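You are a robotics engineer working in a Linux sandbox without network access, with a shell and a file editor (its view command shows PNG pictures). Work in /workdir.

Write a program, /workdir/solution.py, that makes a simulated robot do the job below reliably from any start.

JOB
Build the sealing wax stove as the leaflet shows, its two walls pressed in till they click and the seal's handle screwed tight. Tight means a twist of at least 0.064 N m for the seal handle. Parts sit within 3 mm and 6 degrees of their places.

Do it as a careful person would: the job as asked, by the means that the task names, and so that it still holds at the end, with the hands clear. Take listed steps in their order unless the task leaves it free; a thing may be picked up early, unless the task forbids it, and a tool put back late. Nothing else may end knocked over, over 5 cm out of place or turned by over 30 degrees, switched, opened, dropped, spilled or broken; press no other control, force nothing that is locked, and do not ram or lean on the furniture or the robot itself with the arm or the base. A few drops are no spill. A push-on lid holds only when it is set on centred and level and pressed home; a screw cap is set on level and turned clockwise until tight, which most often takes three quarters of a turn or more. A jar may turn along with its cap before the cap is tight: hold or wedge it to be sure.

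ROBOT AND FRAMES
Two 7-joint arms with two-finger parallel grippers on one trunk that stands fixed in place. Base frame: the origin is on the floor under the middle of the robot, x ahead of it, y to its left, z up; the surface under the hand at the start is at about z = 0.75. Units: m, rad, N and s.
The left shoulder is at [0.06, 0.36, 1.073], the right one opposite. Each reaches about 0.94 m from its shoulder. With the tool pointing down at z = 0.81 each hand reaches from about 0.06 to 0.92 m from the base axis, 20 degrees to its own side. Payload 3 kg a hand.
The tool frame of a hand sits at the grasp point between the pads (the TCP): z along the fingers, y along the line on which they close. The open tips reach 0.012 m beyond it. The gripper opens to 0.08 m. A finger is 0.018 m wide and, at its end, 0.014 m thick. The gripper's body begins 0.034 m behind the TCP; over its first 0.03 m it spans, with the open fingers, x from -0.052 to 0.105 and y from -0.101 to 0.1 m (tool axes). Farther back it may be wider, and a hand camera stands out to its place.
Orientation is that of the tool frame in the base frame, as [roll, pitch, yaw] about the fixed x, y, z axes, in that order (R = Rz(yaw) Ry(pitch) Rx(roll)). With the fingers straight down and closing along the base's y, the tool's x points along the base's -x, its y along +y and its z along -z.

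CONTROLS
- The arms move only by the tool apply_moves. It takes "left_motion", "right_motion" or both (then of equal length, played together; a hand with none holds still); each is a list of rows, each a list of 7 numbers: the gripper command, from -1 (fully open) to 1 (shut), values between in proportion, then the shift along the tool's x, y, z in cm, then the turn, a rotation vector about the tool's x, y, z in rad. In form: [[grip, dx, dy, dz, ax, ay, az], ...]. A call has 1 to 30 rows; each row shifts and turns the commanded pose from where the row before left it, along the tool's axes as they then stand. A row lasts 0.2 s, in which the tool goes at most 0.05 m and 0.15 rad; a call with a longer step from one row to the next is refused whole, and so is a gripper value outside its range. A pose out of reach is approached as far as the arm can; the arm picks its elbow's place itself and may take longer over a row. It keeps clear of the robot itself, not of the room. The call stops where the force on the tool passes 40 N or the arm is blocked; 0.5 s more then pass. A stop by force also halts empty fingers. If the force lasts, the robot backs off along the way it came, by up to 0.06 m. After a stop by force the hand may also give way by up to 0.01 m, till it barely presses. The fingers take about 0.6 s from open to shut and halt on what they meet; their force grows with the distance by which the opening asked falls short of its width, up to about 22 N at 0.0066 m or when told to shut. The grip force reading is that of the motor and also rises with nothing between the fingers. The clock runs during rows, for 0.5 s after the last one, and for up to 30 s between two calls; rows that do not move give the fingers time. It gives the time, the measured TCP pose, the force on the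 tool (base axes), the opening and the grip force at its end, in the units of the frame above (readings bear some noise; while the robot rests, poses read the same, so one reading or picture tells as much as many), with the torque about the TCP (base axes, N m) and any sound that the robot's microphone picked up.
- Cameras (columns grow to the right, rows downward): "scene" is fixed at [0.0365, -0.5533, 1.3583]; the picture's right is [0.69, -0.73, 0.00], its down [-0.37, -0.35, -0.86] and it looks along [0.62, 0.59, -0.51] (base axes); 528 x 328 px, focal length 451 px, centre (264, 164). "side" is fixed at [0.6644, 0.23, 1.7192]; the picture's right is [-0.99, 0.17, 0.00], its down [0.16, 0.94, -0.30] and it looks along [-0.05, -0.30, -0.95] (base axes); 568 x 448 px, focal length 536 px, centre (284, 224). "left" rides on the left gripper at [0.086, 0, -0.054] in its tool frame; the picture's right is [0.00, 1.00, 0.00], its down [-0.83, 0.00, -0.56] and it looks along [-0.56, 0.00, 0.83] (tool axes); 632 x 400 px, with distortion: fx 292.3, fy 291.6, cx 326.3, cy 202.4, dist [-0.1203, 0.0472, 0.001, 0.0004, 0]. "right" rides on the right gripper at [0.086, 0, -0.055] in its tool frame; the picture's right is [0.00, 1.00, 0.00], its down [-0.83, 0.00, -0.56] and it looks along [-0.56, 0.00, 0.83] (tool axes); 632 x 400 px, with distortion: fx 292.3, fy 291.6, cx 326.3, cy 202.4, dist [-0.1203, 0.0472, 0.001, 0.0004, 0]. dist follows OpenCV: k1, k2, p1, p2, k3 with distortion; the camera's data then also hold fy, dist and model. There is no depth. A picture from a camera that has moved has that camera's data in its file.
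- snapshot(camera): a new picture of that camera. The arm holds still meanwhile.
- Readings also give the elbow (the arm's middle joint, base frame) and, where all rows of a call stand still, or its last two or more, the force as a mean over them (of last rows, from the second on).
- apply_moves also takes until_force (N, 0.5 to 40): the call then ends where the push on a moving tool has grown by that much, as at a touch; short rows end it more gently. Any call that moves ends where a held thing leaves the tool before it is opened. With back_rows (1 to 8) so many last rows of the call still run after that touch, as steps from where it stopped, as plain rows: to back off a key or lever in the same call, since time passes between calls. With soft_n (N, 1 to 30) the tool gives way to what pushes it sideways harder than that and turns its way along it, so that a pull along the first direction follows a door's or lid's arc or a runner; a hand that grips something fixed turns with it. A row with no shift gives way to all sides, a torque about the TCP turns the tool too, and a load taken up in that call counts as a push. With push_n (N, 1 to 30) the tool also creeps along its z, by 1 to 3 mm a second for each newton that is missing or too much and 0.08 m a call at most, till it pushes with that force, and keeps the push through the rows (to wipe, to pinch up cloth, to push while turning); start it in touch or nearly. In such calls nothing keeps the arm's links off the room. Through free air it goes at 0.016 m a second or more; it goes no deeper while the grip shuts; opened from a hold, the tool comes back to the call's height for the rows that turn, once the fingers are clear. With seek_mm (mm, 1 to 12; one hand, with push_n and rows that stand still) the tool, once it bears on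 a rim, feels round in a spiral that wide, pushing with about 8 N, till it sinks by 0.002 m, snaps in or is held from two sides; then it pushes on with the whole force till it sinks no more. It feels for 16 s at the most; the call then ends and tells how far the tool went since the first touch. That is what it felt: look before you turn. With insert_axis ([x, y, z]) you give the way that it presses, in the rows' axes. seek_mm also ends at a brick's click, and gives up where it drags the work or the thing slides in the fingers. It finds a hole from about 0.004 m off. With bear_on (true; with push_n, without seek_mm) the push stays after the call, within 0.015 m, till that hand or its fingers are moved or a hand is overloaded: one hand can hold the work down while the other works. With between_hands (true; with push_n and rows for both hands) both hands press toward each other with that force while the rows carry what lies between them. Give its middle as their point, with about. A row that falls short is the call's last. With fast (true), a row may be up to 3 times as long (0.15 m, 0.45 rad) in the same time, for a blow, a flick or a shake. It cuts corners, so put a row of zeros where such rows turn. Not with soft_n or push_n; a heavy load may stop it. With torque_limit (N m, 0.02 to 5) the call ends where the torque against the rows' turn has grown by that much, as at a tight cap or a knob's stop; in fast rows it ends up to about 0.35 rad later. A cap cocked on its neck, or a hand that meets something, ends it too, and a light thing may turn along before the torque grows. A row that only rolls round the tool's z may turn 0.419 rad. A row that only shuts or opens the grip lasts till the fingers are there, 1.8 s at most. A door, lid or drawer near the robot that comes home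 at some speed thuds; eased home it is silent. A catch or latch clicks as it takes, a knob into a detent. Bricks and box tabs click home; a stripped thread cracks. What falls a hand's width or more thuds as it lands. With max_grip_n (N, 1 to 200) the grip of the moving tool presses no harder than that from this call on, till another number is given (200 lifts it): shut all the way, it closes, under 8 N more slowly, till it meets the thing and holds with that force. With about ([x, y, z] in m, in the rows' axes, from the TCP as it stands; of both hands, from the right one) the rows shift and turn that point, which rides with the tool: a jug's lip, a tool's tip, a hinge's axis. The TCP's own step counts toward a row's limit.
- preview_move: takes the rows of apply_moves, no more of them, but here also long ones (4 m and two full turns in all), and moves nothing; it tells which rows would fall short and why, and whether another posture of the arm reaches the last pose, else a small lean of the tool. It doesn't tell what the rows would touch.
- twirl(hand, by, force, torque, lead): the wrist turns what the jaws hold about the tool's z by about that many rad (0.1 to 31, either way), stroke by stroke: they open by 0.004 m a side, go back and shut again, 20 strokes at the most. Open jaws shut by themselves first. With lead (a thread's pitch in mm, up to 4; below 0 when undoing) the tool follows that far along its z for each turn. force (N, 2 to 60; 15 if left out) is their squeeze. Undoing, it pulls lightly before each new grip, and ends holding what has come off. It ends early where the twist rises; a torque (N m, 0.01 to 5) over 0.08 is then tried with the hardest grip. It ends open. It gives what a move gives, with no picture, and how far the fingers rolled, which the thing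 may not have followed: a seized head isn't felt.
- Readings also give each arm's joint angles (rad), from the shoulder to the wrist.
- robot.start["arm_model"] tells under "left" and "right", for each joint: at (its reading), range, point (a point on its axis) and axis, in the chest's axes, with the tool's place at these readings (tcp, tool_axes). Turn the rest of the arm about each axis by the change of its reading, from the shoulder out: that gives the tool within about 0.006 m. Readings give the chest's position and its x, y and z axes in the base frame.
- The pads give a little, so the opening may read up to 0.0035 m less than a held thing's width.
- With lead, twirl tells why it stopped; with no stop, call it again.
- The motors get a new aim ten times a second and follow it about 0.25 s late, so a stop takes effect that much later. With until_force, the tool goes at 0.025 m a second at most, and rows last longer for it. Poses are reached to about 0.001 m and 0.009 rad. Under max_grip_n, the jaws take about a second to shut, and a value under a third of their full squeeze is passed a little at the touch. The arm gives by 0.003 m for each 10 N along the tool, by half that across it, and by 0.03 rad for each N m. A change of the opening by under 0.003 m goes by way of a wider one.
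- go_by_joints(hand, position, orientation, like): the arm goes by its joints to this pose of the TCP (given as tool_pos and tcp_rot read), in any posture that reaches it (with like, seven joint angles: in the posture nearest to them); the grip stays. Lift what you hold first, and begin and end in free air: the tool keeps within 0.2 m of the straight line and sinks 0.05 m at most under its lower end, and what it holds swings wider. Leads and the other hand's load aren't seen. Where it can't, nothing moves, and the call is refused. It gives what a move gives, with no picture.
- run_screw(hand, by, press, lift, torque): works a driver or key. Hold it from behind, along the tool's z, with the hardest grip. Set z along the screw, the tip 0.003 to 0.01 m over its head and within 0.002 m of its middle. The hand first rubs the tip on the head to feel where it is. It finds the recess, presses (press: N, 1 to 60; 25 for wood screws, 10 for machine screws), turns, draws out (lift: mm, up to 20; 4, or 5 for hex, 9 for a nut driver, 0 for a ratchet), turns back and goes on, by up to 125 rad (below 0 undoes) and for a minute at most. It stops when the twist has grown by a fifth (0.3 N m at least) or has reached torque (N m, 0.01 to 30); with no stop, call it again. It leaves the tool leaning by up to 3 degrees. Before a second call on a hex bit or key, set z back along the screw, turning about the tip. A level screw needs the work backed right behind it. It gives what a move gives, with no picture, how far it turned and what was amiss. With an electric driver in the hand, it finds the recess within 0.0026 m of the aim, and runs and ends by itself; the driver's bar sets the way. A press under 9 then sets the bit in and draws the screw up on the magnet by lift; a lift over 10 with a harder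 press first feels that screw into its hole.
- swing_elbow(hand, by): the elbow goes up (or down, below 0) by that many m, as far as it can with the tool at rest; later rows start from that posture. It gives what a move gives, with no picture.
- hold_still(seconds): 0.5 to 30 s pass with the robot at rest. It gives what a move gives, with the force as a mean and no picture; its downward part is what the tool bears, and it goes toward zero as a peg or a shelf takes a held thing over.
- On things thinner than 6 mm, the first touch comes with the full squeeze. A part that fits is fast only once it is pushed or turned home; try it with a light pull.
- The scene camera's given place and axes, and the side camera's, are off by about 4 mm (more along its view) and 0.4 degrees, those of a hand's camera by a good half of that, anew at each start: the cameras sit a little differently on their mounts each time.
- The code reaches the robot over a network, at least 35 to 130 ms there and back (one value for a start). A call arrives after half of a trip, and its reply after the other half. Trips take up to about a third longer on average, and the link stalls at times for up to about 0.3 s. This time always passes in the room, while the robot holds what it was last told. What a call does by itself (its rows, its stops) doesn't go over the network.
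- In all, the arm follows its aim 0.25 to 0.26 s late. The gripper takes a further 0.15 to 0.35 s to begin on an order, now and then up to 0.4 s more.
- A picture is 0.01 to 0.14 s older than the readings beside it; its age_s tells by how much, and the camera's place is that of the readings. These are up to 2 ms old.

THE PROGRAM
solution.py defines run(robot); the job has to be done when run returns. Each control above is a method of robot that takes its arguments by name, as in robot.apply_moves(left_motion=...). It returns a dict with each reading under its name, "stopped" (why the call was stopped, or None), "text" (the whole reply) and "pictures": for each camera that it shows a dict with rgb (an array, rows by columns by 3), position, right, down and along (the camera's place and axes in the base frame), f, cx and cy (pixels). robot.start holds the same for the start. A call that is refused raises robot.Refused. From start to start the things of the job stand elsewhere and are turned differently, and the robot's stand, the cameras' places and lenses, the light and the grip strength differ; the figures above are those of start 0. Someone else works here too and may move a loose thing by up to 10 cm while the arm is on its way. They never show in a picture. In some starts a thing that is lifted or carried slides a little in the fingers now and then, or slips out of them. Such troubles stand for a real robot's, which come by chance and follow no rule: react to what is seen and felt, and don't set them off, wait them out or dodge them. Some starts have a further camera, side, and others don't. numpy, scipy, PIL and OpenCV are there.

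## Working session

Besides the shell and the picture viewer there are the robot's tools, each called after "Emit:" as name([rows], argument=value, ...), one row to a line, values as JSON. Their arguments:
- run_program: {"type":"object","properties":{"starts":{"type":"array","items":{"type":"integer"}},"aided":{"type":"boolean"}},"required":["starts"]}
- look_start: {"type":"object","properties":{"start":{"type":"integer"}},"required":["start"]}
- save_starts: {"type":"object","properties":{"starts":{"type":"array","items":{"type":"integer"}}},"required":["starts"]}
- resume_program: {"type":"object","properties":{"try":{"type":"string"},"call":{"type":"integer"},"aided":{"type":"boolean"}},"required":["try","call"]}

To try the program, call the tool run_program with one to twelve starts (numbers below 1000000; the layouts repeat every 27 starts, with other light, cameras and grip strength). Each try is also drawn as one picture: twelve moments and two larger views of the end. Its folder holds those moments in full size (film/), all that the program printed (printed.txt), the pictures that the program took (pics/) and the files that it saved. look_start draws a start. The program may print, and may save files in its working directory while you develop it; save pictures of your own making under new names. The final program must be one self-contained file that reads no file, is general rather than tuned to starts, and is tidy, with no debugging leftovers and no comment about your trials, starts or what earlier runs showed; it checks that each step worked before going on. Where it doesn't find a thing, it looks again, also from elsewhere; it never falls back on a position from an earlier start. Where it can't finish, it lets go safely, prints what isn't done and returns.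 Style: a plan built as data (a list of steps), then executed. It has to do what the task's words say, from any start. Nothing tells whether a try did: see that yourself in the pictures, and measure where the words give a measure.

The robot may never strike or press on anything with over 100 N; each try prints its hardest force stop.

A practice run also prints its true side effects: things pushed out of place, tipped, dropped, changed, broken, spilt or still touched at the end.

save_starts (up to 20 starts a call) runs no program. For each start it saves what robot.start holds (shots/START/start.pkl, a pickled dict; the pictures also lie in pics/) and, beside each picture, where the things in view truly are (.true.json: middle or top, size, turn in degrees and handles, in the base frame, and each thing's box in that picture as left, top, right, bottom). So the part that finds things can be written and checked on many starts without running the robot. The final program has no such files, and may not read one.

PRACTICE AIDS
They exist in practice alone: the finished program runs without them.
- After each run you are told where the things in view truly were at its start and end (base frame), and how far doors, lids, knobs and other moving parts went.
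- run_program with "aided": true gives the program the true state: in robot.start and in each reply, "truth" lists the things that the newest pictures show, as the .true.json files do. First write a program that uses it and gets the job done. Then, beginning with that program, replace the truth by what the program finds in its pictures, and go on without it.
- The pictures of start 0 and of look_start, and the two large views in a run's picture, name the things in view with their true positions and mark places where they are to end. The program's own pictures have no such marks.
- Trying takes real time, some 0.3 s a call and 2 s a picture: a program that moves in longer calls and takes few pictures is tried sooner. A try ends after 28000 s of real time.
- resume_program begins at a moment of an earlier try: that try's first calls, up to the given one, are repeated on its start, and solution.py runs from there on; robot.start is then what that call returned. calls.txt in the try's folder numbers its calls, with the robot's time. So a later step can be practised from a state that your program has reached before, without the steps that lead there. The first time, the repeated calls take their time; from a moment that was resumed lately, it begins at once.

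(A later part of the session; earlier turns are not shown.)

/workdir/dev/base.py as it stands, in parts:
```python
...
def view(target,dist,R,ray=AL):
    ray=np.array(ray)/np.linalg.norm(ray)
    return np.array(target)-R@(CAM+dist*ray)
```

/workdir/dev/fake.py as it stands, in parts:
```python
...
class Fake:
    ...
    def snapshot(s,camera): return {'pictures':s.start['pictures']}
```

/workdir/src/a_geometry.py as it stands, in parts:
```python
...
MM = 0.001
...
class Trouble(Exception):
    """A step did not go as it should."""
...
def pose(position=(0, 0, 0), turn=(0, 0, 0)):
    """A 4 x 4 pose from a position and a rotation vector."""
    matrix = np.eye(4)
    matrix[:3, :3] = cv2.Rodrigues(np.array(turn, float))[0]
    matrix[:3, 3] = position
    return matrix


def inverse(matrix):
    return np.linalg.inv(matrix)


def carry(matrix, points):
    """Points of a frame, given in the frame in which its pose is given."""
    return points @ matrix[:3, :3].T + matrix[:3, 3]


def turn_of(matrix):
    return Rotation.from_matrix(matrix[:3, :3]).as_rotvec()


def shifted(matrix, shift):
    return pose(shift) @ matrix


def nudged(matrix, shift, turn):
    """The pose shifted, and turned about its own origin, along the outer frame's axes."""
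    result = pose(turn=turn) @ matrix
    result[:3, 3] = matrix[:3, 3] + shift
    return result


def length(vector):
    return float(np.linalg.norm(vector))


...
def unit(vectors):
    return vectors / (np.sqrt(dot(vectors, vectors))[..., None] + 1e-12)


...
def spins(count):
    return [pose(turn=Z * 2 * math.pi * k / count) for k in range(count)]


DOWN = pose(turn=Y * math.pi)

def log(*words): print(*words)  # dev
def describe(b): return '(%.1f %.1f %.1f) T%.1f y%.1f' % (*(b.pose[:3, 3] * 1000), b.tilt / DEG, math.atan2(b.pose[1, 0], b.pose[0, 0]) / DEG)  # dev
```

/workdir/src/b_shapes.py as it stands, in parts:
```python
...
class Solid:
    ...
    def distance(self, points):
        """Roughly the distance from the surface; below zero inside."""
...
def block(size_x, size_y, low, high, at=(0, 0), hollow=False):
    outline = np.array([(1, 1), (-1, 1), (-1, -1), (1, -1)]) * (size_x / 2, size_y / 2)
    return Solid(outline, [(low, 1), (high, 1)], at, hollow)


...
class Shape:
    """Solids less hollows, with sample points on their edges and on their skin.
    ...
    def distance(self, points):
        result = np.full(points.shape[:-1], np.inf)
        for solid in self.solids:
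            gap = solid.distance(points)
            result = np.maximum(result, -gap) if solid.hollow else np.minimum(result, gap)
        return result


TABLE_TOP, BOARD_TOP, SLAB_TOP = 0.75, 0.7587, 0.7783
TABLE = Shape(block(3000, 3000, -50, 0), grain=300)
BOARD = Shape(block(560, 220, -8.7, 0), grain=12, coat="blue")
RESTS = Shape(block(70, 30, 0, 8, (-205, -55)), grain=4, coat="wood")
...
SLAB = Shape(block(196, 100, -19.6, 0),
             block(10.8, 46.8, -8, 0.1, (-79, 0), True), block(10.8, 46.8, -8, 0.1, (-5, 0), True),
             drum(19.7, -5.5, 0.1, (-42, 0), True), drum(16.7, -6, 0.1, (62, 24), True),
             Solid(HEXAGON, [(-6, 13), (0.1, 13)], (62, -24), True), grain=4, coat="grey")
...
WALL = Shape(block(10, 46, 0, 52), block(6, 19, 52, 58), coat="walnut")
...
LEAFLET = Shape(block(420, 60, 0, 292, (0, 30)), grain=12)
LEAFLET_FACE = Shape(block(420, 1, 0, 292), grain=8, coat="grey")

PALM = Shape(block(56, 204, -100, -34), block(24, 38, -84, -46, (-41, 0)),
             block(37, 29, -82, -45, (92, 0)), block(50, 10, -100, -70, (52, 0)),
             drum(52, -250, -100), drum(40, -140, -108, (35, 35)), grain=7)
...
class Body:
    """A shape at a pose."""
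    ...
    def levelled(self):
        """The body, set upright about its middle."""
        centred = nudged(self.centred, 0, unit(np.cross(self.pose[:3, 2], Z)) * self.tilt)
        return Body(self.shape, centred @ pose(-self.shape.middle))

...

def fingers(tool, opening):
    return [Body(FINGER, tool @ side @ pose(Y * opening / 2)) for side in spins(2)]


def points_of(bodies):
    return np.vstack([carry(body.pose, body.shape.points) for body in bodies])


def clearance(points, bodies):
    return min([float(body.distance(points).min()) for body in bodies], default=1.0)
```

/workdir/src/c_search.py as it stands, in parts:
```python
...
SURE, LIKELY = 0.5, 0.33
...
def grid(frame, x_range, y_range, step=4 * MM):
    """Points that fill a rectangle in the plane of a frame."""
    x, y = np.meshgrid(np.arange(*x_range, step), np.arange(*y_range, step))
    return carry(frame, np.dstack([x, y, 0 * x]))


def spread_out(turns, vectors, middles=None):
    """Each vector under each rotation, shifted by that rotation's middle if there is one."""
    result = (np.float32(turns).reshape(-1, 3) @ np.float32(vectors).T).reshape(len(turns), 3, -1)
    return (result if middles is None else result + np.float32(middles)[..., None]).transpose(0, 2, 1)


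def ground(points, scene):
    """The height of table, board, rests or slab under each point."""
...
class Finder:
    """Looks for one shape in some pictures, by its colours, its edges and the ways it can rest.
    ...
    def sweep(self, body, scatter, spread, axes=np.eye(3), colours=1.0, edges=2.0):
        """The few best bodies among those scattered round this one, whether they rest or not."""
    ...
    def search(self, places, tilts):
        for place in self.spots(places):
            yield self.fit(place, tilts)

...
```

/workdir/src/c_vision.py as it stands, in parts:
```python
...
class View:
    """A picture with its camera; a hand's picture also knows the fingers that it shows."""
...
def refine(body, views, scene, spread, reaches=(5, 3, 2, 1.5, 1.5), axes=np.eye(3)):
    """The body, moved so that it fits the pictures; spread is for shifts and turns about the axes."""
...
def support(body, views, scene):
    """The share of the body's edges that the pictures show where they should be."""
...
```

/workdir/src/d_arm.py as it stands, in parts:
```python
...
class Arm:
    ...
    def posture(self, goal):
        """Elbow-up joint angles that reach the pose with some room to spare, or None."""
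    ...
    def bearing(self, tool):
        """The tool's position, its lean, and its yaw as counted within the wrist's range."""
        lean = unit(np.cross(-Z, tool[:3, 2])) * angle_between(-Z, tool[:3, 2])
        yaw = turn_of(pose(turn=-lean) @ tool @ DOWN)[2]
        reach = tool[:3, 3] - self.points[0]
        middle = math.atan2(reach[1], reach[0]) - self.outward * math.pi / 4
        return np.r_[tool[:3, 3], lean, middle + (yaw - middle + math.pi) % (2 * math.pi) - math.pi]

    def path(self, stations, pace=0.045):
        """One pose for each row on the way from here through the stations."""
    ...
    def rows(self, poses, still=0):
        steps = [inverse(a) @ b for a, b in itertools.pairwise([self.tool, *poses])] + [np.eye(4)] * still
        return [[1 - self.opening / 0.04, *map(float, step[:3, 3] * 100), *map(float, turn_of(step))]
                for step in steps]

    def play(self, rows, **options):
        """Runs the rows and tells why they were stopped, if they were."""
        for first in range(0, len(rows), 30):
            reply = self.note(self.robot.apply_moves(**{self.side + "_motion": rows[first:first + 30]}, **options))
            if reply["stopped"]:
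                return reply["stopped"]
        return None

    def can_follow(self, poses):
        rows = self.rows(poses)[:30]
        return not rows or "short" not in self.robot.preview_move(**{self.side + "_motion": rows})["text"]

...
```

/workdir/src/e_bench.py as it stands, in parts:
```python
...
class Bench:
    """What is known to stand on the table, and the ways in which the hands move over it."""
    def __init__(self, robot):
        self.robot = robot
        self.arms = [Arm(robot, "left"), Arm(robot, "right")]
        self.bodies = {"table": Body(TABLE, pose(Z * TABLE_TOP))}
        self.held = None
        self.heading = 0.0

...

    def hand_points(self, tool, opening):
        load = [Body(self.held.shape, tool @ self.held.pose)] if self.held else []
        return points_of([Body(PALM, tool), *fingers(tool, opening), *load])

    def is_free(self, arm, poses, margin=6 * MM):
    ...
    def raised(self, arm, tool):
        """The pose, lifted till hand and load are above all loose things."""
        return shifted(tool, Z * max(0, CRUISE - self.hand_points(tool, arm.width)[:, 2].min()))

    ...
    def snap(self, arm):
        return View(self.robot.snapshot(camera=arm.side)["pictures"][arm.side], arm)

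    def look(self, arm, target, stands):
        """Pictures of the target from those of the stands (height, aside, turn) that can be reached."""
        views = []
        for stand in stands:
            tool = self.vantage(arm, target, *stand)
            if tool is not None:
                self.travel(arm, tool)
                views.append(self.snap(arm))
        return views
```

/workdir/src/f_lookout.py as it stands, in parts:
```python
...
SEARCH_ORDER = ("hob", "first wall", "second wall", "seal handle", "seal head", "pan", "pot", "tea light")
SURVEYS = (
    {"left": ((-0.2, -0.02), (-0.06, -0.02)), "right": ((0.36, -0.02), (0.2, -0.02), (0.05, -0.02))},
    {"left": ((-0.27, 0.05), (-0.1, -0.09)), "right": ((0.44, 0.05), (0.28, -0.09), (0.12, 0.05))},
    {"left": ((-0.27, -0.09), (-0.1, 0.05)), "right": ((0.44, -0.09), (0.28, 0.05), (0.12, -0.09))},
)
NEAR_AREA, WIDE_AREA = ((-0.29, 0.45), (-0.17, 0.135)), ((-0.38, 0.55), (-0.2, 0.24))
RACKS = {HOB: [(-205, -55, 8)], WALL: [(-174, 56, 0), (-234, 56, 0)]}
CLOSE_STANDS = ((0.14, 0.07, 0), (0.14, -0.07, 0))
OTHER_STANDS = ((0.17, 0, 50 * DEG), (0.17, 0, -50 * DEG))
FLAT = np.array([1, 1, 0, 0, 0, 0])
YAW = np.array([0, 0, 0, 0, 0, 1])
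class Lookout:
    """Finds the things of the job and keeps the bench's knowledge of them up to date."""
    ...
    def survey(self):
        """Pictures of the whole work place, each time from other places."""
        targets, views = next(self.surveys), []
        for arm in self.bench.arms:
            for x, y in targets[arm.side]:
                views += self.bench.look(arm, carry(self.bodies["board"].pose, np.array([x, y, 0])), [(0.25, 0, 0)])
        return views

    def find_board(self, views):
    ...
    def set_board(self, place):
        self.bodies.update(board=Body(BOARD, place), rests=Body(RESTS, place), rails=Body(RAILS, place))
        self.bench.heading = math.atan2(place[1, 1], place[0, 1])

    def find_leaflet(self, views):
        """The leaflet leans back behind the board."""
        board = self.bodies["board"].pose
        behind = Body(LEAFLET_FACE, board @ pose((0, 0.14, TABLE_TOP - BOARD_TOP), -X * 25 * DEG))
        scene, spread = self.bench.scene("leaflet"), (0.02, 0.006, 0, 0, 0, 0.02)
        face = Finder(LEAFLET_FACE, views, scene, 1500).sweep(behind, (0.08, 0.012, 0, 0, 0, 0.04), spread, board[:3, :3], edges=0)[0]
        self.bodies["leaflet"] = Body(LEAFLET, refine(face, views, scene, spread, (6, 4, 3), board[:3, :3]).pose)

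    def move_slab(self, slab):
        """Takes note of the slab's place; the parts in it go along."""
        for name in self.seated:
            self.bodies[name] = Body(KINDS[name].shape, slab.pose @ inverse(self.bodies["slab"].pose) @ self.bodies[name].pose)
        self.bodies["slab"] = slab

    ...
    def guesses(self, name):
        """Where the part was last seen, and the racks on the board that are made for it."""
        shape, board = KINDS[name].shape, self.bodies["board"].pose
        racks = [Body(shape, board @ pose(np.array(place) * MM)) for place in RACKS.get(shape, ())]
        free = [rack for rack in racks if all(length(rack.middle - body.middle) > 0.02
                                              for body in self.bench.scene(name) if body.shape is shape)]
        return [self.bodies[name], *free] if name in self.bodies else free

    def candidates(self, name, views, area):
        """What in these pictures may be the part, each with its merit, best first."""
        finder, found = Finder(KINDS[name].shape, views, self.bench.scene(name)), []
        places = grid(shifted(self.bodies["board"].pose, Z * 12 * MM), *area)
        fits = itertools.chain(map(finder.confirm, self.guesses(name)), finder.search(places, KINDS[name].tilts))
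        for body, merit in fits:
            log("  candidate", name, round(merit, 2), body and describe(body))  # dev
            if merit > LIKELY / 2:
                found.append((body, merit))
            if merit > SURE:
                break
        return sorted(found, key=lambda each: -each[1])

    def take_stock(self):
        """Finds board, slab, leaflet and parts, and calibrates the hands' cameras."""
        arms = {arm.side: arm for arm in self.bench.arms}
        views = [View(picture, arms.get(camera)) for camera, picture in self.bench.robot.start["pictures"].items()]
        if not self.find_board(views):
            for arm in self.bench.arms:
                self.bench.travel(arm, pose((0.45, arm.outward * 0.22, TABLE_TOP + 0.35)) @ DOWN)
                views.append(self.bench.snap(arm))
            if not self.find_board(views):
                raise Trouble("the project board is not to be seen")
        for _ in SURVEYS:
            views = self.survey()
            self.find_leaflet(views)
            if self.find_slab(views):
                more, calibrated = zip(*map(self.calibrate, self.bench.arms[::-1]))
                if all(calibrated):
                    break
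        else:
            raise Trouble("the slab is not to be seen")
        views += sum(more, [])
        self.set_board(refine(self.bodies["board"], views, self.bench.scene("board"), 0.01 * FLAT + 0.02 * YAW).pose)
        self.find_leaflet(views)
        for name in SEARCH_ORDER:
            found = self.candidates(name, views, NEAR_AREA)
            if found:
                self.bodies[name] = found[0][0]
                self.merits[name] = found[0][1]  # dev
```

View /tmp/a.png

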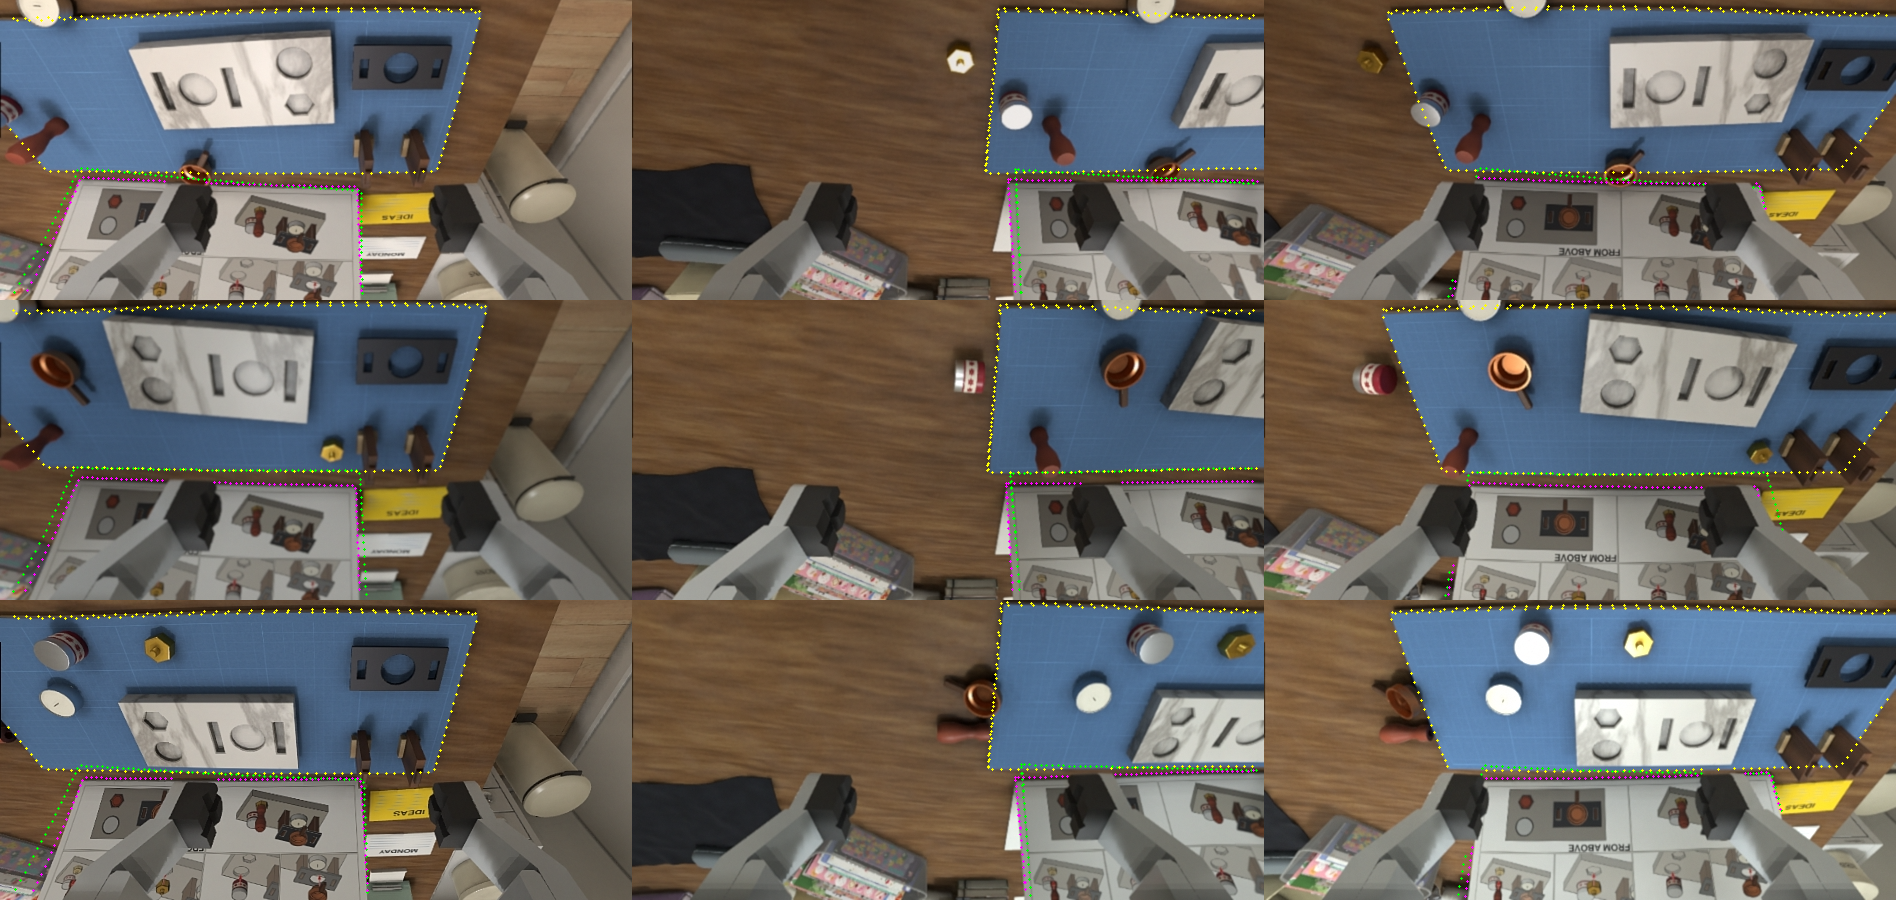

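```bash
cd /workdir && python3 - <<'E'
s=open('src/b_shapes.py').read()
s=s.replace('LEAFLET_FACE = Shape(block(420, 1, 0, 292), grain=8, coat="grey")','LEAFLET_FOOT = Shape(block(420, 1, 0, 50), grain=8, coat="grey")')
s=s.replace('''def fingers(tool''','''def hand(tool, opening):
    return [Body(PALM, tool), *fingers(tool, opening)]


def fingers(tool''')
s=s.replace('''def clearance(points, bodies):
    return min([float(body.distance(points).min()) for body in bodies], default=1.0)''','''def clearance(points, bodies):
    return min([float(body.distance(points).min()) for body in bodies], default=1.0)


def room(movers, bodies):
    """The least distance between two sets of bodies; beyond 20 mm it is not told exactly."""
    near = [body for body in bodies if body.shape.radius < 0.15
            and any(length(body.middle - mover.middle) < body.shape.radius + mover.shape.radius for mover in movers)]
    return min(clearance(points_of(movers), bodies), clearance(points_of(near), movers) if near else 1.0)''')
open('src/b_shapes.py','w').write(s)

s=open('src/f_lookout.py').read()
s=s.replace("LEAFLET_FACE","LEAFLET_FOOT").replace("scene, 1500).sweep(behind, (0.08, 0.012, 0, 0, 0, 0.04), spread, board[:3, :3], edges=0)","scene, 600).sweep(behind, (0.08, 0.012, 0, 0, 0, 0.04), spread, board[:3, :3])").replace("spread, (6, 4, 3), board","spread, (4, 3, 2), board")
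a=s.index('    def candidates('); b=s.index('    def take_stock')
s=s[:a]+'''    def candidates(self, name, views, area, tilts, enough):
        """What in these pictures may be the part, each with its merit, best first."""
        finder, found = Finder(KINDS[name].shape, views, self.bench.scene(name)), []
        places = grid(shifted(self.bodies["board"].pose, Z * 12 * MM), *area)
        for body, merit in itertools.chain(map(finder.confirm, self.guesses(name)), finder.search(places, tilts)):
            log("  candidate", name, round(merit, 2), body and describe(body))  # dev
            if merit > LIKELY / 2:
                found.append((body, merit))
            if merit > enough:
                break
        return sorted(found, key=lambda each: -each[1])

    def best_candidate(self, name, views):
        return next(iter(self.candidates(name, views, WIDE_AREA, KINDS[name].tilts, SURE)), (None, 0.0))

    def locate(self, name, arm=None):
        """Sees the part from close by, after a search if it is not where it was. Gives the pictures."""
        leads, searches = self.guesses(name)[:1], 0
        for _ in range(10):
            if not leads:
                if searches == len(SURVEYS):
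                    break
                searches += 1
                leads = [body for body, _ in self.candidates(name, self.survey(), WIDE_AREA, KINDS[name].tilts, SURE)]
                continue
            lead = self.bodies[name] = leads.pop(0)
            looker = arm or self.bench.nearest_arm(lead.middle)
            views = self.bench.look(looker, lead.middle, CLOSE_STANDS)
            body, merit = self.best_candidate(name, views)
            if merit < SURE:
                views += self.bench.look(looker, (body if merit > LIKELY else lead).middle, OTHER_STANDS)
                body, merit = self.best_candidate(name, views)
            del self.bodies[name]
            if merit > LIKELY and length(body.middle - lead.middle) < 0.035:
                self.bodies[name] = body
                check(name, body)  # dev
                return views
            if merit > LIKELY:
                leads.insert(0, body)
        raise Trouble(f"the {name} is not to be seen")

    def review(self, views, around):
        """Takes note of loose parts that these pictures show in new places near a point."""
        x, y, _ = carry(inverse(self.bodies["board"].pose), around)
        for name in SEARCH_ORDER:
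            if name not in self.seated and name != self.bench.held_name:
                area = (x - 0.14, x + 0.14), (y - 0.14, y + 0.14)
                for body, merit in self.candidates(name, views, area, KINDS[name].tilts[:1], SURE)[:1]:
                    if merit > SURE:
                        self.bodies[name] = body

    def track_slab(self, view):
        """Fits the slab anew to one picture; tells whether it is still about where it was."""
        scene = self.bench.scene("slab") + self.bench.load(view.tool)
        slab = refine(self.bodies["slab"], [view], scene, 2 * MM * FLAT + 0.02 * YAW, (5, 3, 2, 1.5))
        share = support(slab, [view], scene)
        log("  slab", round(share, 2), describe(slab))  # dev
        if share > 0.3:
            self.move_slab(slab)
        return share > 0.3

    def track_load(self, view):
        """Fits the held part anew to a picture of its hand's camera; tells whether it shows there."""
        expected, axes = self.bench.load(view.tool)[0], view.tool[:3, :3]
        spread = np.array([1.5 * MM, MM, 1.5 * MM, 0.03, 0.06, 0.06])
        slid = Finder(expected.shape, [view], self.bench.scene("slab")).sweep(
            expected, (4 * MM, 0, 5 * MM, 0, 0.2, 0.05), spread * (2, 0.5, 2, 0.5, 2, 1), axes, colours=0.3)
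        bodies = [refine(body, [view], [], spread, (4, 3, 2, 1.5), axes) for body in (expected, *slid[:2])]
        shares = [support(body, [view], []) - 0.06 * (body is not bodies[0]) for body in bodies]
        best = bodies[np.argmax(shares)]
        log("  load", np.round(shares, 2), "moved", (axes.T @ (best.middle - expected.middle) * 1000).round(1), (axes.T @ turn_of(best.pose @ inverse(expected.pose)) / DEG).round(1))  # dev
        check(self.bench.held_name, best)  # dev
        if max(shares) > 0.25:
            self.bench.held = Body(best.shape, inverse(view.tool) @ best.pose)
        return max(shares) > 0.25

'''+s[b:]
a=s.index('        self.set_board(refine(self.bodies["board"]')
s=s[:a]+'''        self.find_board(views)
        self.find_leaflet(views)
        doubtful = []
        for name in SEARCH_ORDER:
            for body, merit in self.candidates(name, views, NEAR_AREA, KINDS[name].tilts[:1], SURE - 0.06)[:1]:
                self.bodies[name] = body
                self.merits[name] = merit  # dev
                check(name, body)  # dev
                if merit > SURE - 0.06:
                    break
            else:
                doubtful.append(name)
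        for name in doubtful:
            self.locate(name)
'''
open('src/f_lookout.py','w').write(s)

s=open('src/e_bench.py').read()
s=s.replace('''        self.held = None
        self.heading''','''        self.held, self.held_name = None, None
        self.heading''')
s=s.replace('''    def hand_points(self, tool, opening):
        load = [Body(self.held.shape, tool @ self.held.pose)] if self.held else []
        return points_of([Body(PALM, tool), *fingers(tool, opening), *load])
''','''    def load(self, tool):
        """The held part, if there is one, as it would be with the tool at this pose."""
        return [Body(self.held.shape, tool @ self.held.pose)] if self.held else []

    def hand_points(self, tool, opening):
        return points_of(hand(tool, opening) + self.load(tool))

    def nearest_arm(self, point):
        return min(self.arms, key=lambda arm: length(arm.points[0] - point))
''')
s=s.replace('''        views = []
        for stand in stands:''','''        views = []
        if not self.held:
            arm.opening = 0.08
        for stand in stands:''')
s=s.replace('''        return View(self.robot.snapshot(camera=arm.side)["pictures"][arm.side], arm)''','''        return View(self.robot.snapshot(camera=arm.side)["pictures"][arm.side], arm)''')
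open('src/e_bench.py','w').write(s)

s=open('src/d_arm.py').read()
s=s.replace('''    def can_follow(''','''    def glide(self, goal, pace=0.02, **options):
        """Goes straight to a pose near by and tells why it was stopped, if it was."""
        return self.play(self.rows(self.path([goal], pace), still=2), **options)

    def can_follow(''')
open('src/d_arm.py','w').write(s)
s=open('src/a_geometry.py').read()
s=s[:s.index('def log(')]+'''import devtools  # dev
from devtools import log, describe, check  # dev
'''
open('src/a_geometry.py','w').write(s)
E
cat > src/g_planner.py <<'E'
from f_lookout import *  # dev


# ---------------------------------------------------------------------------- choosing grasps

RELEASE = 7 * MM
LOW_GROUND = (TABLE, BOARD, RESTS)


@dataclass
class Hold:
    """A way to move a part: the tool's pose in the part's frame, and the part's pose at the end."""
    cost: float
    grasp: np.ndarray
    width: float
    target: np.ndarray
    arm: Arm = None
    opening: float = 0.0


def squared(shortfall):
    return np.maximum(shortfall, 0) ** 2


def lean_of(tools):
    return np.arccos(np.clip(-tools[..., 2, 2], -1, 1))


@functools.cache
def grasps_of(kind):
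    """All grasps of a kind: tool poses in the part's frame, widths, costs and families.
    Those of one family differ only in where the pads touch the part."""
    band = np.linspace(*kind.band, 24)[:, None] * Z * MM
    wanted = min(np.ptp(kind.band), 9) * MM
    grasps, costs, pitches = [], [], []
    for pitch, x, z in itertools.product(range(-180, 180, 10), (-4, 0, 4), np.arange(-21, 8, 1.0)):
        grasp = pose(band.mean(0), Y * pitch * DEG) @ DOWN @ pose((x * MM, 0, z * MM))
        on_pad = carry(inverse(grasp), band) / MM
        on_pad = on_pad[(abs(on_pad[:, 0]) < 8) & (on_pad[:, 2] > -8) & (on_pad[:, 2] < 11.5)]
        bite = len(on_pad) / len(band) * np.ptp(kind.band) * MM / wanted
        if bite > 0.45:
            grasps.append(grasp)
            costs.append(3 * squared(1 - bite) + (on_pad[:, 0].mean() / 10) ** 2 + ((on_pad[:, 2].mean() - 3) / 14) ** 2)
            pitches.append(pitch)
    bearings, widths, handicaps = np.transpose(kind.grips)
    turned = np.array([pose(turn=Z * bearing * DEG) for bearing in bearings])[:, None] @ np.array(grasps)
    return (turned.reshape(-1, 4, 4), np.repeat(widths * MM, len(grasps)), np.add.outer(handicaps, costs).ravel(),
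            np.add.outer(bearings * 1000, pitches).ravel())


def hand_corners(opening):
    """The corners of the hand, and how far each should keep from the ground."""
    bodies = hand(np.eye(4), opening)
    corners = [np.vstack([carry(body.pose, solid.corners[:, ::len(solid.outline) // 4].reshape(-1, 3))
                          for solid in body.shape.solids]) for body in bodies]
    return np.vstack(corners), np.repeat([6 * MM, 1.8 * MM, 1.8 * MM], list(map(len, corners)))


class Planner:
    """Chooses arm and grasp so that the hand is free and in reach both where it picks a part up
    and where it puts it down."""

    def __init__(self, bench):
        self.bench = bench

    def clear_of(self, tools, widths, height_at):
        """Which of the tool poses keep the hand above a surface."""
        clear = lean_of(tools) < 56 * DEG
        for width in np.unique(widths):
            chosen = clear & (widths == width)
            corners, margins = hand_corners(width + 10 * MM)
            if chosen.any():
                points = spread_out(tools[chosen, :3, :3], corners, tools[chosen, :3, 3])
                clear[chosen] = (points[..., 2] - height_at(points) > margins).all(1)
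        return clear

    def usable_grasps(self, name):
        """The part's grasps that stay above the ground where it lies."""
        grasps, widths, costs, families = grasps_of(KINDS[name])
        tools = self.bench.bodies[name].pose @ grasps
        clear = self.clear_of(tools, widths, lambda points: ground(points, self.bench.scene()))
        costs = costs + self.awkwardness(tools) + (tools[:, 2, 1] / 0.25) ** 2
        return grasps[clear], widths[clear], costs[clear], families[clear]

    def awkwardness(self, tools):
        """Upright hands are best, with the camera on the robot's side."""
        ahead = tools[..., :2, 1] @ (-math.sin(self.bench.heading), math.cos(self.bench.heading))
        return (lean_of(tools) / (35 * DEG)) ** 2 + (np.arccos(np.clip(ahead, -1, 1)) / (130 * DEG)) ** 3

    def to_seat(self, step, seat, arms):
        """The best way to move the part straight to its seat, or None."""
        grasps, widths, costs, families = self.usable_grasps(step.part)
        sunk = -0.02 if step.part == "hob" else step.depth * MM
        clear = self.clear_of(grasps, widths, lambda points: sunk)
        targets = seat @ np.array(spins(KINDS[step.part].symmetry))
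        holds = [Hold(costs[k] + extra, grasps[k], widths[k], target) for k in best_of(families, costs, clear)
                 for target, extra in zip(targets, self.awkwardness(targets @ grasps[k]))]
        return self.choose(step.part, holds, arms, ("slab", step.host))

    def spare_spots(self, name):
        """A few places on the board with much room round them."""
        board = self.bench.bodies["board"].pose
        places = grid(board, (-0.24, 0.25), (-0.075, 0.08), 0.01).reshape(-1, 3)
        things = points_of([body for body in self.bench.scene(name, "table", "board")])[::4]
        gaps = np.array([np.hypot(*(things - place)[:, :2].T).min() for place in places])
        worth = np.minimum(gaps, 0.08) - 0.12 * np.linalg.norm(places - carry(board, np.array([0.05, -0.05, 0])), axis=1)
        spots = []
        for k in np.argsort(-worth):
            if gaps[k] > 0.03 and len(spots) < 3 and all(length(places[k] - spot) > 0.07 for spot in spots):
                spots.append(places[k])
        return spots

    def to_spare_spot(self, name, arms):
        """The best way to put the part down on the board so that it ends more upright, or None."""
        kind, tilt = KINDS[name], self.bench.bodies[name].tilt / DEG
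        grasps, widths, costs, families = self.usable_grasps(name)
        places = [pose(spot, Z * (self.bench.heading + turn * DEG))
                  for spot in self.spare_spots(name) for turn in range(-150, 181, 30)]
        holds = []
        for pitch in range(-50, 51, 10):
            tool = pose(turn=Y * pitch * DEG) @ DOWN
            parts = tool @ inverse(grasps)
            heights = -spread_out(parts[:, :3, :3], kind.shape.points[::3], parts[:, :3, 3])[..., 2].min(1)
            tools = np.array([shifted(tool, Z * height) for height in heights])
            tilts = np.degrees(np.arccos(np.clip(parts[:, 2, 2], -1, 1)))
            for rest in [0] + [rest for rest in kind.tilts if 0 < rest < min(tilt - 20, 100)]:
                fits = (abs(tilts - rest) < kind.slack + 4) & self.clear_of(tools, widths, lambda points: 0)
                total = costs + ((tilts - rest) / 15) ** 2 + 10 * (rest > 0)
                holds += [Hold(total[k] + self.awkwardness(place @ tools[k]) + 0.01 * index, grasps[k], widths[k],
                               place @ tools[k] @ inverse(grasps[k]))
                          for k in best_of(families, total, fits)[:30] for index, place in enumerate(places)]
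        return self.choose(name, holds, arms, ())

    def crowding(self, tool, opening, *ignored):
        """What it costs to have the hand here, among the things."""
        bodies = hand(tool, opening)
        gap = room(bodies, [body for body in self.bench.scene(*ignored) if body.shape not in LOW_GROUND])
        return squared((11 * MM - gap) / (5 * MM)) if gap > 2 * MM else math.inf

    def strain(self, arm, tool):
        """What it costs the arm to come down to this pose."""
        postures = [arm.posture(tool)]
        if postures[0] is None or arm.posture(self.bench.raised(arm, shifted(tool, Z * 0.05))) is None:
            return math.inf
        joints = postures[0]
        return squared((1.25 - joints[3]) / 0.35) + squared((0.55 - abs(joints[5])) / 0.2) \
            + squared((abs(joints[6]) - 2.2) / 0.4) + squared((0.02 - arm.outward * tool[1, 3]) / 0.25)

    def picking(self, name, hold):
        """What it costs to take the part so, and the opening to do it with."""
        part = self.bench.bodies[name]
        tool = part.pose @ hold.grasp
        if room(hand(tool, hold.width), [part]) < -1.5 * MM:
            return math.inf, 0.0
        ways = [(self.crowding(tool, hold.width + extra, name) + handicap, hold.width + extra)
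                for extra, handicap in ((16 * MM, 0), (9 * MM, 0.7))
                if all(room(hand(shifted(tool, Z * rise * MM), hold.width + extra), [part]) > 2.5 * MM for rise in (0, 15))]
        return min(ways, default=(math.inf, 0.0))

    def choose(self, name, holds, arms, hosts):
        """The hold that costs least when crowding and strain are counted in, or None."""
        known, best = {}, Hold(math.inf, None, 0, None)

        def once(label, tool, work):
            key = label, (tool.round(4) + 0.0).tobytes()
            if key not in known:
                known[key] = work()
            return known[key]

        for hold in sorted(holds, key=lambda hold: hold.cost):
            if hold.cost > best.cost - 0.05:
                break
            first, last = self.bench.bodies[name].pose @ hold.grasp, hold.target @ hold.grasp
            cost = hold.cost + once("put", last, lambda: self.crowding(last, hold.width + RELEASE, name, *hosts))
            if cost < best.cost:
                extra, opening = once("pick", first, lambda: self.picking(name, hold))
                for arm in arms:
                    total = cost + extra
                    for tool in (first, last):
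                        if total < best.cost:
                            total += once(arm.side, tool, lambda: self.strain(arm, tool))
                    if total < best.cost:
                        best = Hold(total, hold.grasp, hold.width, hold.target, arm, opening)
        return best if best.arm else None


def best_of(families, costs, allowed):
    """The index of the cheapest allowed member of each family, cheapest first."""
    order = np.flatnonzero(allowed)[np.argsort(costs[allowed])]
    return order[np.sort(np.unique(families[order], return_index=True)[1])]
E
cat > src/devtools.py <<'E'
"""practice-only helpers: logging, truth comparison, state saving"""
import math, time, pickle, os, numpy as np
DEG=math.pi/180
class G: robot=None; file=None; calls=0; clock=0; truth={}; snaps=0; quiet=False; views=[]
def log(*words):
    line=' '.join(map(str,words))
    if G.file: G.file.write('%6.1f c%d s%d %s\n'%(G.clock,G.calls,G.snaps,line)); G.file.flush()
    elif not G.quiet: print(line)
def describe(b):
    P=getattr(b,'pose',b)
    return '(%.1f %.1f %.1f) T%.1f y%.1f'%(*(P[:3,3]*1000),math.acos(np.clip(P[2,2],-1,1))/DEG,math.atan2(P[1,0],P[0,0])/DEG)
NAMES={'tea light':'tea light','hob':'hob plate','pan':'melting pan','pot':'wax bead pot','seal head':'six-sided seal head','seal handle':'seal handle','first wall':'side wall','second wall':'side wall','slab':'stone slab'}
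def check(name,body):
    ts=G.truth.get(NAMES[name])
    if ts:
        t=min(ts,key=lambda t:np.linalg.norm(body.middle-t['centre']))
        log('    TRUTH',name,'err',((body.middle-t['centre'])*1000).round(1),'tilt %.0f/%s yaw %.0f/%s'%(body.tilt/DEG,t['tilt'],math.atan2(body.pose[1,0],body.pose[0,0])/DEG,t['yaw']))
class Spy:
    def __init__(s,robot):
        s._r=robot; s.start=robot.start; s.Refused=robot.Refused; G.file=open('log.txt','w'); G.clock=robot.start.get('clock',0); s.last={}
    def __getattr__(s,n):
        f=getattr(s._r,n)
        def call(**k):
            r=f(**k); G.calls+=1; G.clock=r.get('clock',G.clock)
            if r.get('truth'):
                new={}
                for t in r['truth']: new.setdefault(t['name'],[]).append(t)
                G.truth=new
            if n=='snapshot':
                G.snaps+=1; side=k['camera']
                pickle.dump(dict(picture=r['pictures'][side],truth=r.get('truth'),last=s.last,side=side),open('snap%03d.pkl'%G.snaps,'wb'))
            elif n!='preview_move':
                s.last={a:b for a,b in r.items() if a not in('pictures','truth')}
                heard=[l for l in r['text'].splitlines() if l.startswith('heard')]
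                opts={a:b for a,b in k.items() if not a.endswith('_motion')}
                if heard or r['stopped'] or opts:
                    side=k.get('hand') or ('left' if 'left_motion' in k else 'right')
                    log('   >',n[:5],side[0],{a:(np.round(b,2).tolist() if isinstance(b,list) else b) for a,b in opts.items() if a!='hand'},heard or '',r['stopped'] or '','z%.1f'%(r[side+'_tool_pos'][2]*1000),'F',r[side+'_force'],'M',r[side+'_torque'],'w%.1f'%(r[side+'_gripper_width']*1000))
                    if n in('twirl',) or 'seek_mm' in k: log('      ',' | '.join(l for l in r['text'].splitlines() if not l.startswith(('left_','right_','chest','clock')))[:600])
            elif 'short' in r['text']: log('   preview:',r['text'][:200].replace('\n',' '))
            return r
        return call
def keep(builder,tag):
    b=builder.bench
    state=dict(bodies={n:x.pose for n,x in b.bodies.items()},mounts=[a.mount for a in b.arms],seated=list(builder.lookout.seated),heading=b.heading,calls=G.calls,openings=[a.opening for a in b.arms],
               model=[(a.zero,a.points,a.axes,a.low,a.high,a.first_tool) for a in b.arms],held=b.held and b.held.pose,held_name=b.held_name)
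    pickle.dump(state,open('state%03d.pkl'%G.calls,'wb')); log('STATE',tag,'call',G.calls,'cpu %.0f'%time.process_time())
E
cd dev; cat > t14.py <<'E'
from lib import *
from g_planner import *
from fake import Fake
import devtools; devtools.G.quiet=True
N={'tea light':'tea light','hob plate':'hob','melting pan':'pan','wax bead pot':'pot','six-sided seal head':'seal head','seal handle':'seal handle'}
def world(n):
    R=Fake(n); B=Bench(R); K=Lookout(B); T=R.start['truth']; one=lambda k:[t for t in T if t['name']==k]
    b=one('blue project board')[0]; K.set_board(pose((*b['centre'][:2],BOARD_TOP),Z*b['yaw']*DEG)); BP=B.bodies['board'].pose
    t=one('stone slab')[0]; B.bodies['slab']=Body(SLAB,pose((*t['centre'][:2],SLAB_TOP),Z*t['yaw']*DEG))
    lf=one('wax stove leaflet')[0]; B.bodies['leaflet']=Body(LEAFLET,pose((*lf['centre'][:2],TABLE_TOP),Z*lf['yaw']*DEG)@pose((0,-0.0965,0),-X*25*DEG))
    for nm,p in zip(('first wall','second wall'),RACKS[WALL]): B.bodies[nm]=Body(WALL,BP@pose(np.array(p)*MM))
    for k,nm in N.items():
        t=one(k)[0]; sh=KINDS[nm].shape; loc=carry(inverse(BP),np.array(t['centre'])); ax=BP[:3,0] if loc[1]<-0.095 else BP[:3,1]
        if t['tilt']>60: P=pose(t['centre'],ax*t['tilt']*DEG)@pose(turn=Z*b['yaw']*DEG)
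        else: P=pose(t['centre'],ax*t['tilt']*DEG)@pose(turn=Z*t['yaw']*DEG)
        B.bodies[nm]=Body(sh,P@pose(-sh.middle))
    return B,K
def show(h,B,name):
    a=B.bodies[name].pose@h.grasp; b=h.target@h.grasp; yw=lambda T:((h.arm.bearing(T)[6]-B.heading)/DEG)
    return f"{h.arm.side[0]} c{h.cost:.1f} {lean_of(a)/DEG:.0f}>{lean_of(b)/DEG:.0f} y{yw(a):.0f}>{yw(b):.0f}"
if __name__=='__main__':
  for n in map(int,sys.argv[1:]):
    B,K=world(n); P=Planner(B); o=f'{n:2d}'; t0=time.time()
    for st in PLAN:
        seat=B.bodies[st.host].pose@pose(np.array(st.place)*MM); o+=' |'+st.part.split()[-1][:4]+' '
        for k in range(4):
            h=P.to_seat(st,seat,B.arms)
            if h: o+=show(h,B,st.part); break
            h=P.to_spare_spot(st.part,B.arms)
            if not h: o+='FAIL'; break
            b=Body(KINDS[st.part].shape,h.target); o+='ASIDE '+show(h,B,st.part)+f' T{b.tilt/DEG:.0f}; '
            if b.tilt<40*DEG: b=b.levelled()
            else: b=Body(b.shape,nudged(b.pose,0,unit(np.cross(Z,b.pose[:3,2]))*(math.pi/2-b.tilt)))
            B.bodies[st.part]=Body(b.shape,shifted(b.pose,Z*(BOARD_TOP-points_of([b])[:,2].min())))
        B.bodies[st.part]=Body(KINDS[st.part].shape,seat)
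    print(o,'%.0fs'%(time.time()-t0),flush=True)
E
(timeout 570 python3 t14.py 0 1 3 8 9 10 > /tmp/o1 2>&1 & timeout 570 python3 t14.py 11 12 18 22 23 24 >/tmp/o2 2>&1; wait; cat /tmp/o1 /tmp/o2)
```

```text
 0 |ligh r c0.5 0>0 y5>-4 |wall l c0.4 0>0 y-0>-79 |wall l c2.1 10>10 y-90>11 |hob r c1.3 10>10 y90>11 |pan r c1.1 10>10 y39>41 |pot r c0.0 0>0 y2>-4 |head l c8.3 29>0 y-146>-49 |hand r c0.0 0>0 y6>-4 13s
 1 |ligh l c1.1 8>20 y-21>2 |wall l c0.2 10>10 y0>2 |wall l c0.2 10>10 y-0>2 |hob l c1.8 20>20 y-90>-88 |pan l c2.4 10>10 y28>-118 |pot l c1.8 20>20 y-72>47 |head ASIDE r c1.1 10>10 y17>30 T0; ASIDE r c0.7 10>10 y30>30 T0; ASIDE r c0.7 10>10 y30>30 T0; ASIDE r c0.7 10>10 y30>30 T0;  |hand l c0.5 10>10 y1>2 27s
 3 |ligh l c0.6 10>10 y-46>-11 |wall l c0.2 10>10 y-0>4 |wall l c0.2 10>10 y-0>4 |hob l c0.9 10>10 y-90>-86 |pan r c3.5 17>10 y-37>-116 |pot l c1.1 3>20 y-6>-11 |head ASIDE r c2.0 20>20 y-11>60 T0; ASIDE r c0.1 0>0 y-0>-0 T0; ASIDE r c0.1 0>0 y-0>-0 T0; ASIDE r c0.1 0>0 y-0>-0 T0;  |hand r c0.2 10>10 y-4>4 16s
 8 |ligh r c0.5 10>10 y5>-7 |wall l c0.5 0>0 y-0>-82 |wall l c0.6 0>0 y0>-82 |hob r c1.0 10>10 y90>8 |pan r c1.1 10>10 y-41>-22 |pot ASIDE l c8.6 34>50 y-4>60 T10; r c0.2 10>10 y45>-7 |head ASIDE l c14.1 15>20 y-0>-60 T100; ASIDE r c7.8 50>20 y120>-30 T20; ASIDE l c0.5 10>10 y-60>-60 T0; ASIDE l c0.5 10>10 y-60>-60 T0;  |hand r c0.2 10>10 y0>-7 15s
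 9 |ligh r c0.6 10>10 y17>-5 |wall r c0.1 0>0 y-0>-5 |wall l c0.1 0>0 y-0>-5 |hob r c0.8 0>0 y90>85 |pan r c1.9 10>10 y95>55 |pot r c1.0 4>20 y81>-20 |head ASIDE r c0.9 20>20 y15>-0 T0; ASIDE r c0.4 10>10 y-0>30 T0; ASIDE r c0.4 10>10 y30>30 T0; ASIDE r c0.4 10>10 y30>30 T0;  |hand r c0.2 10>10 y-3>-5 12s
10 |ligh r c1.1 19>0 y4>-6 |wall l c0.2 0>0 y-0>-6 |wall l c0.0 0>0 y-0>-6 |hob l c1.1 10>10 y-90>-96 |pan r c2.0 10>10 y-42>114 |pot ASIDE r c4.9 30>40 y90>-60 T20; r c0.4 10>10 y15>-51 |head ASIDE r c3.9 0>0 y78>-0 T0; ASIDE r c0.5 0>0 y30>-0 T0; ASIDE r c0.4 0>0 y-0>-0 T0; ASIDE r c0.4 0>0 y-0>-0 T0;  |hand r c0.2 10>10 y-4>-6 26s
11 |ligh l c0.4 0>0 y-5>1 |wall l c0.0 0>0 y-0>1 |wall l c0.0 0>0 y0>1 |hob l c1.0 10>10 y-90>-89 |pan l c3.0 10>10 y34>-119 |pot r c3.3 12>10 y-104>-14 |head l c7.1 26>0 y-38>31 |hand r c1.7 20>20 y-49>31 25s
12 |ligh r c0.5 0>0 y-44>8 |wall l c0.3 0>0 y0>-82 |wall l c0.3 0>0 y-0>-82 |hob l c1.2 20>20 y-90>8 |pan r c1.1 10>10 y-50>-22 |pot r c0.3 10>10 y21>-7 |head ASIDE l c2.3 10>10 y-98>-60 T0; ASIDE l c0.5 10>10 y-60>-60 T0; ASIDE l c0.5 10>10 y-60>-60 T0; ASIDE l c0.5 10>10 y-60>-60 T0;  |hand r c0.0 0>0 y5>-7 19s
Traceback (most recent call last):
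  File "/workdir/dev/t14.py", line 23, in <module>
    B,K=world(n); P=Planner(B); o=f'{n:2d}'; t0=time.time()
        ~~~~~^^^
  File "/workdir/dev/t14.py", line 10, in world
    lf=one('wax stove leaflet')[0]; B.bodies['leaflet']=Body(LEAFLET,pose((*lf['centre'][:2],TABLE_TOP),Z*lf['yaw']*DEG)@pose((0,-0.0965,0),-X*25*DEG))
       ~~~~~~~~~~~~~~~~~~~~~~~~^^^
IndexError: list index out of range
```

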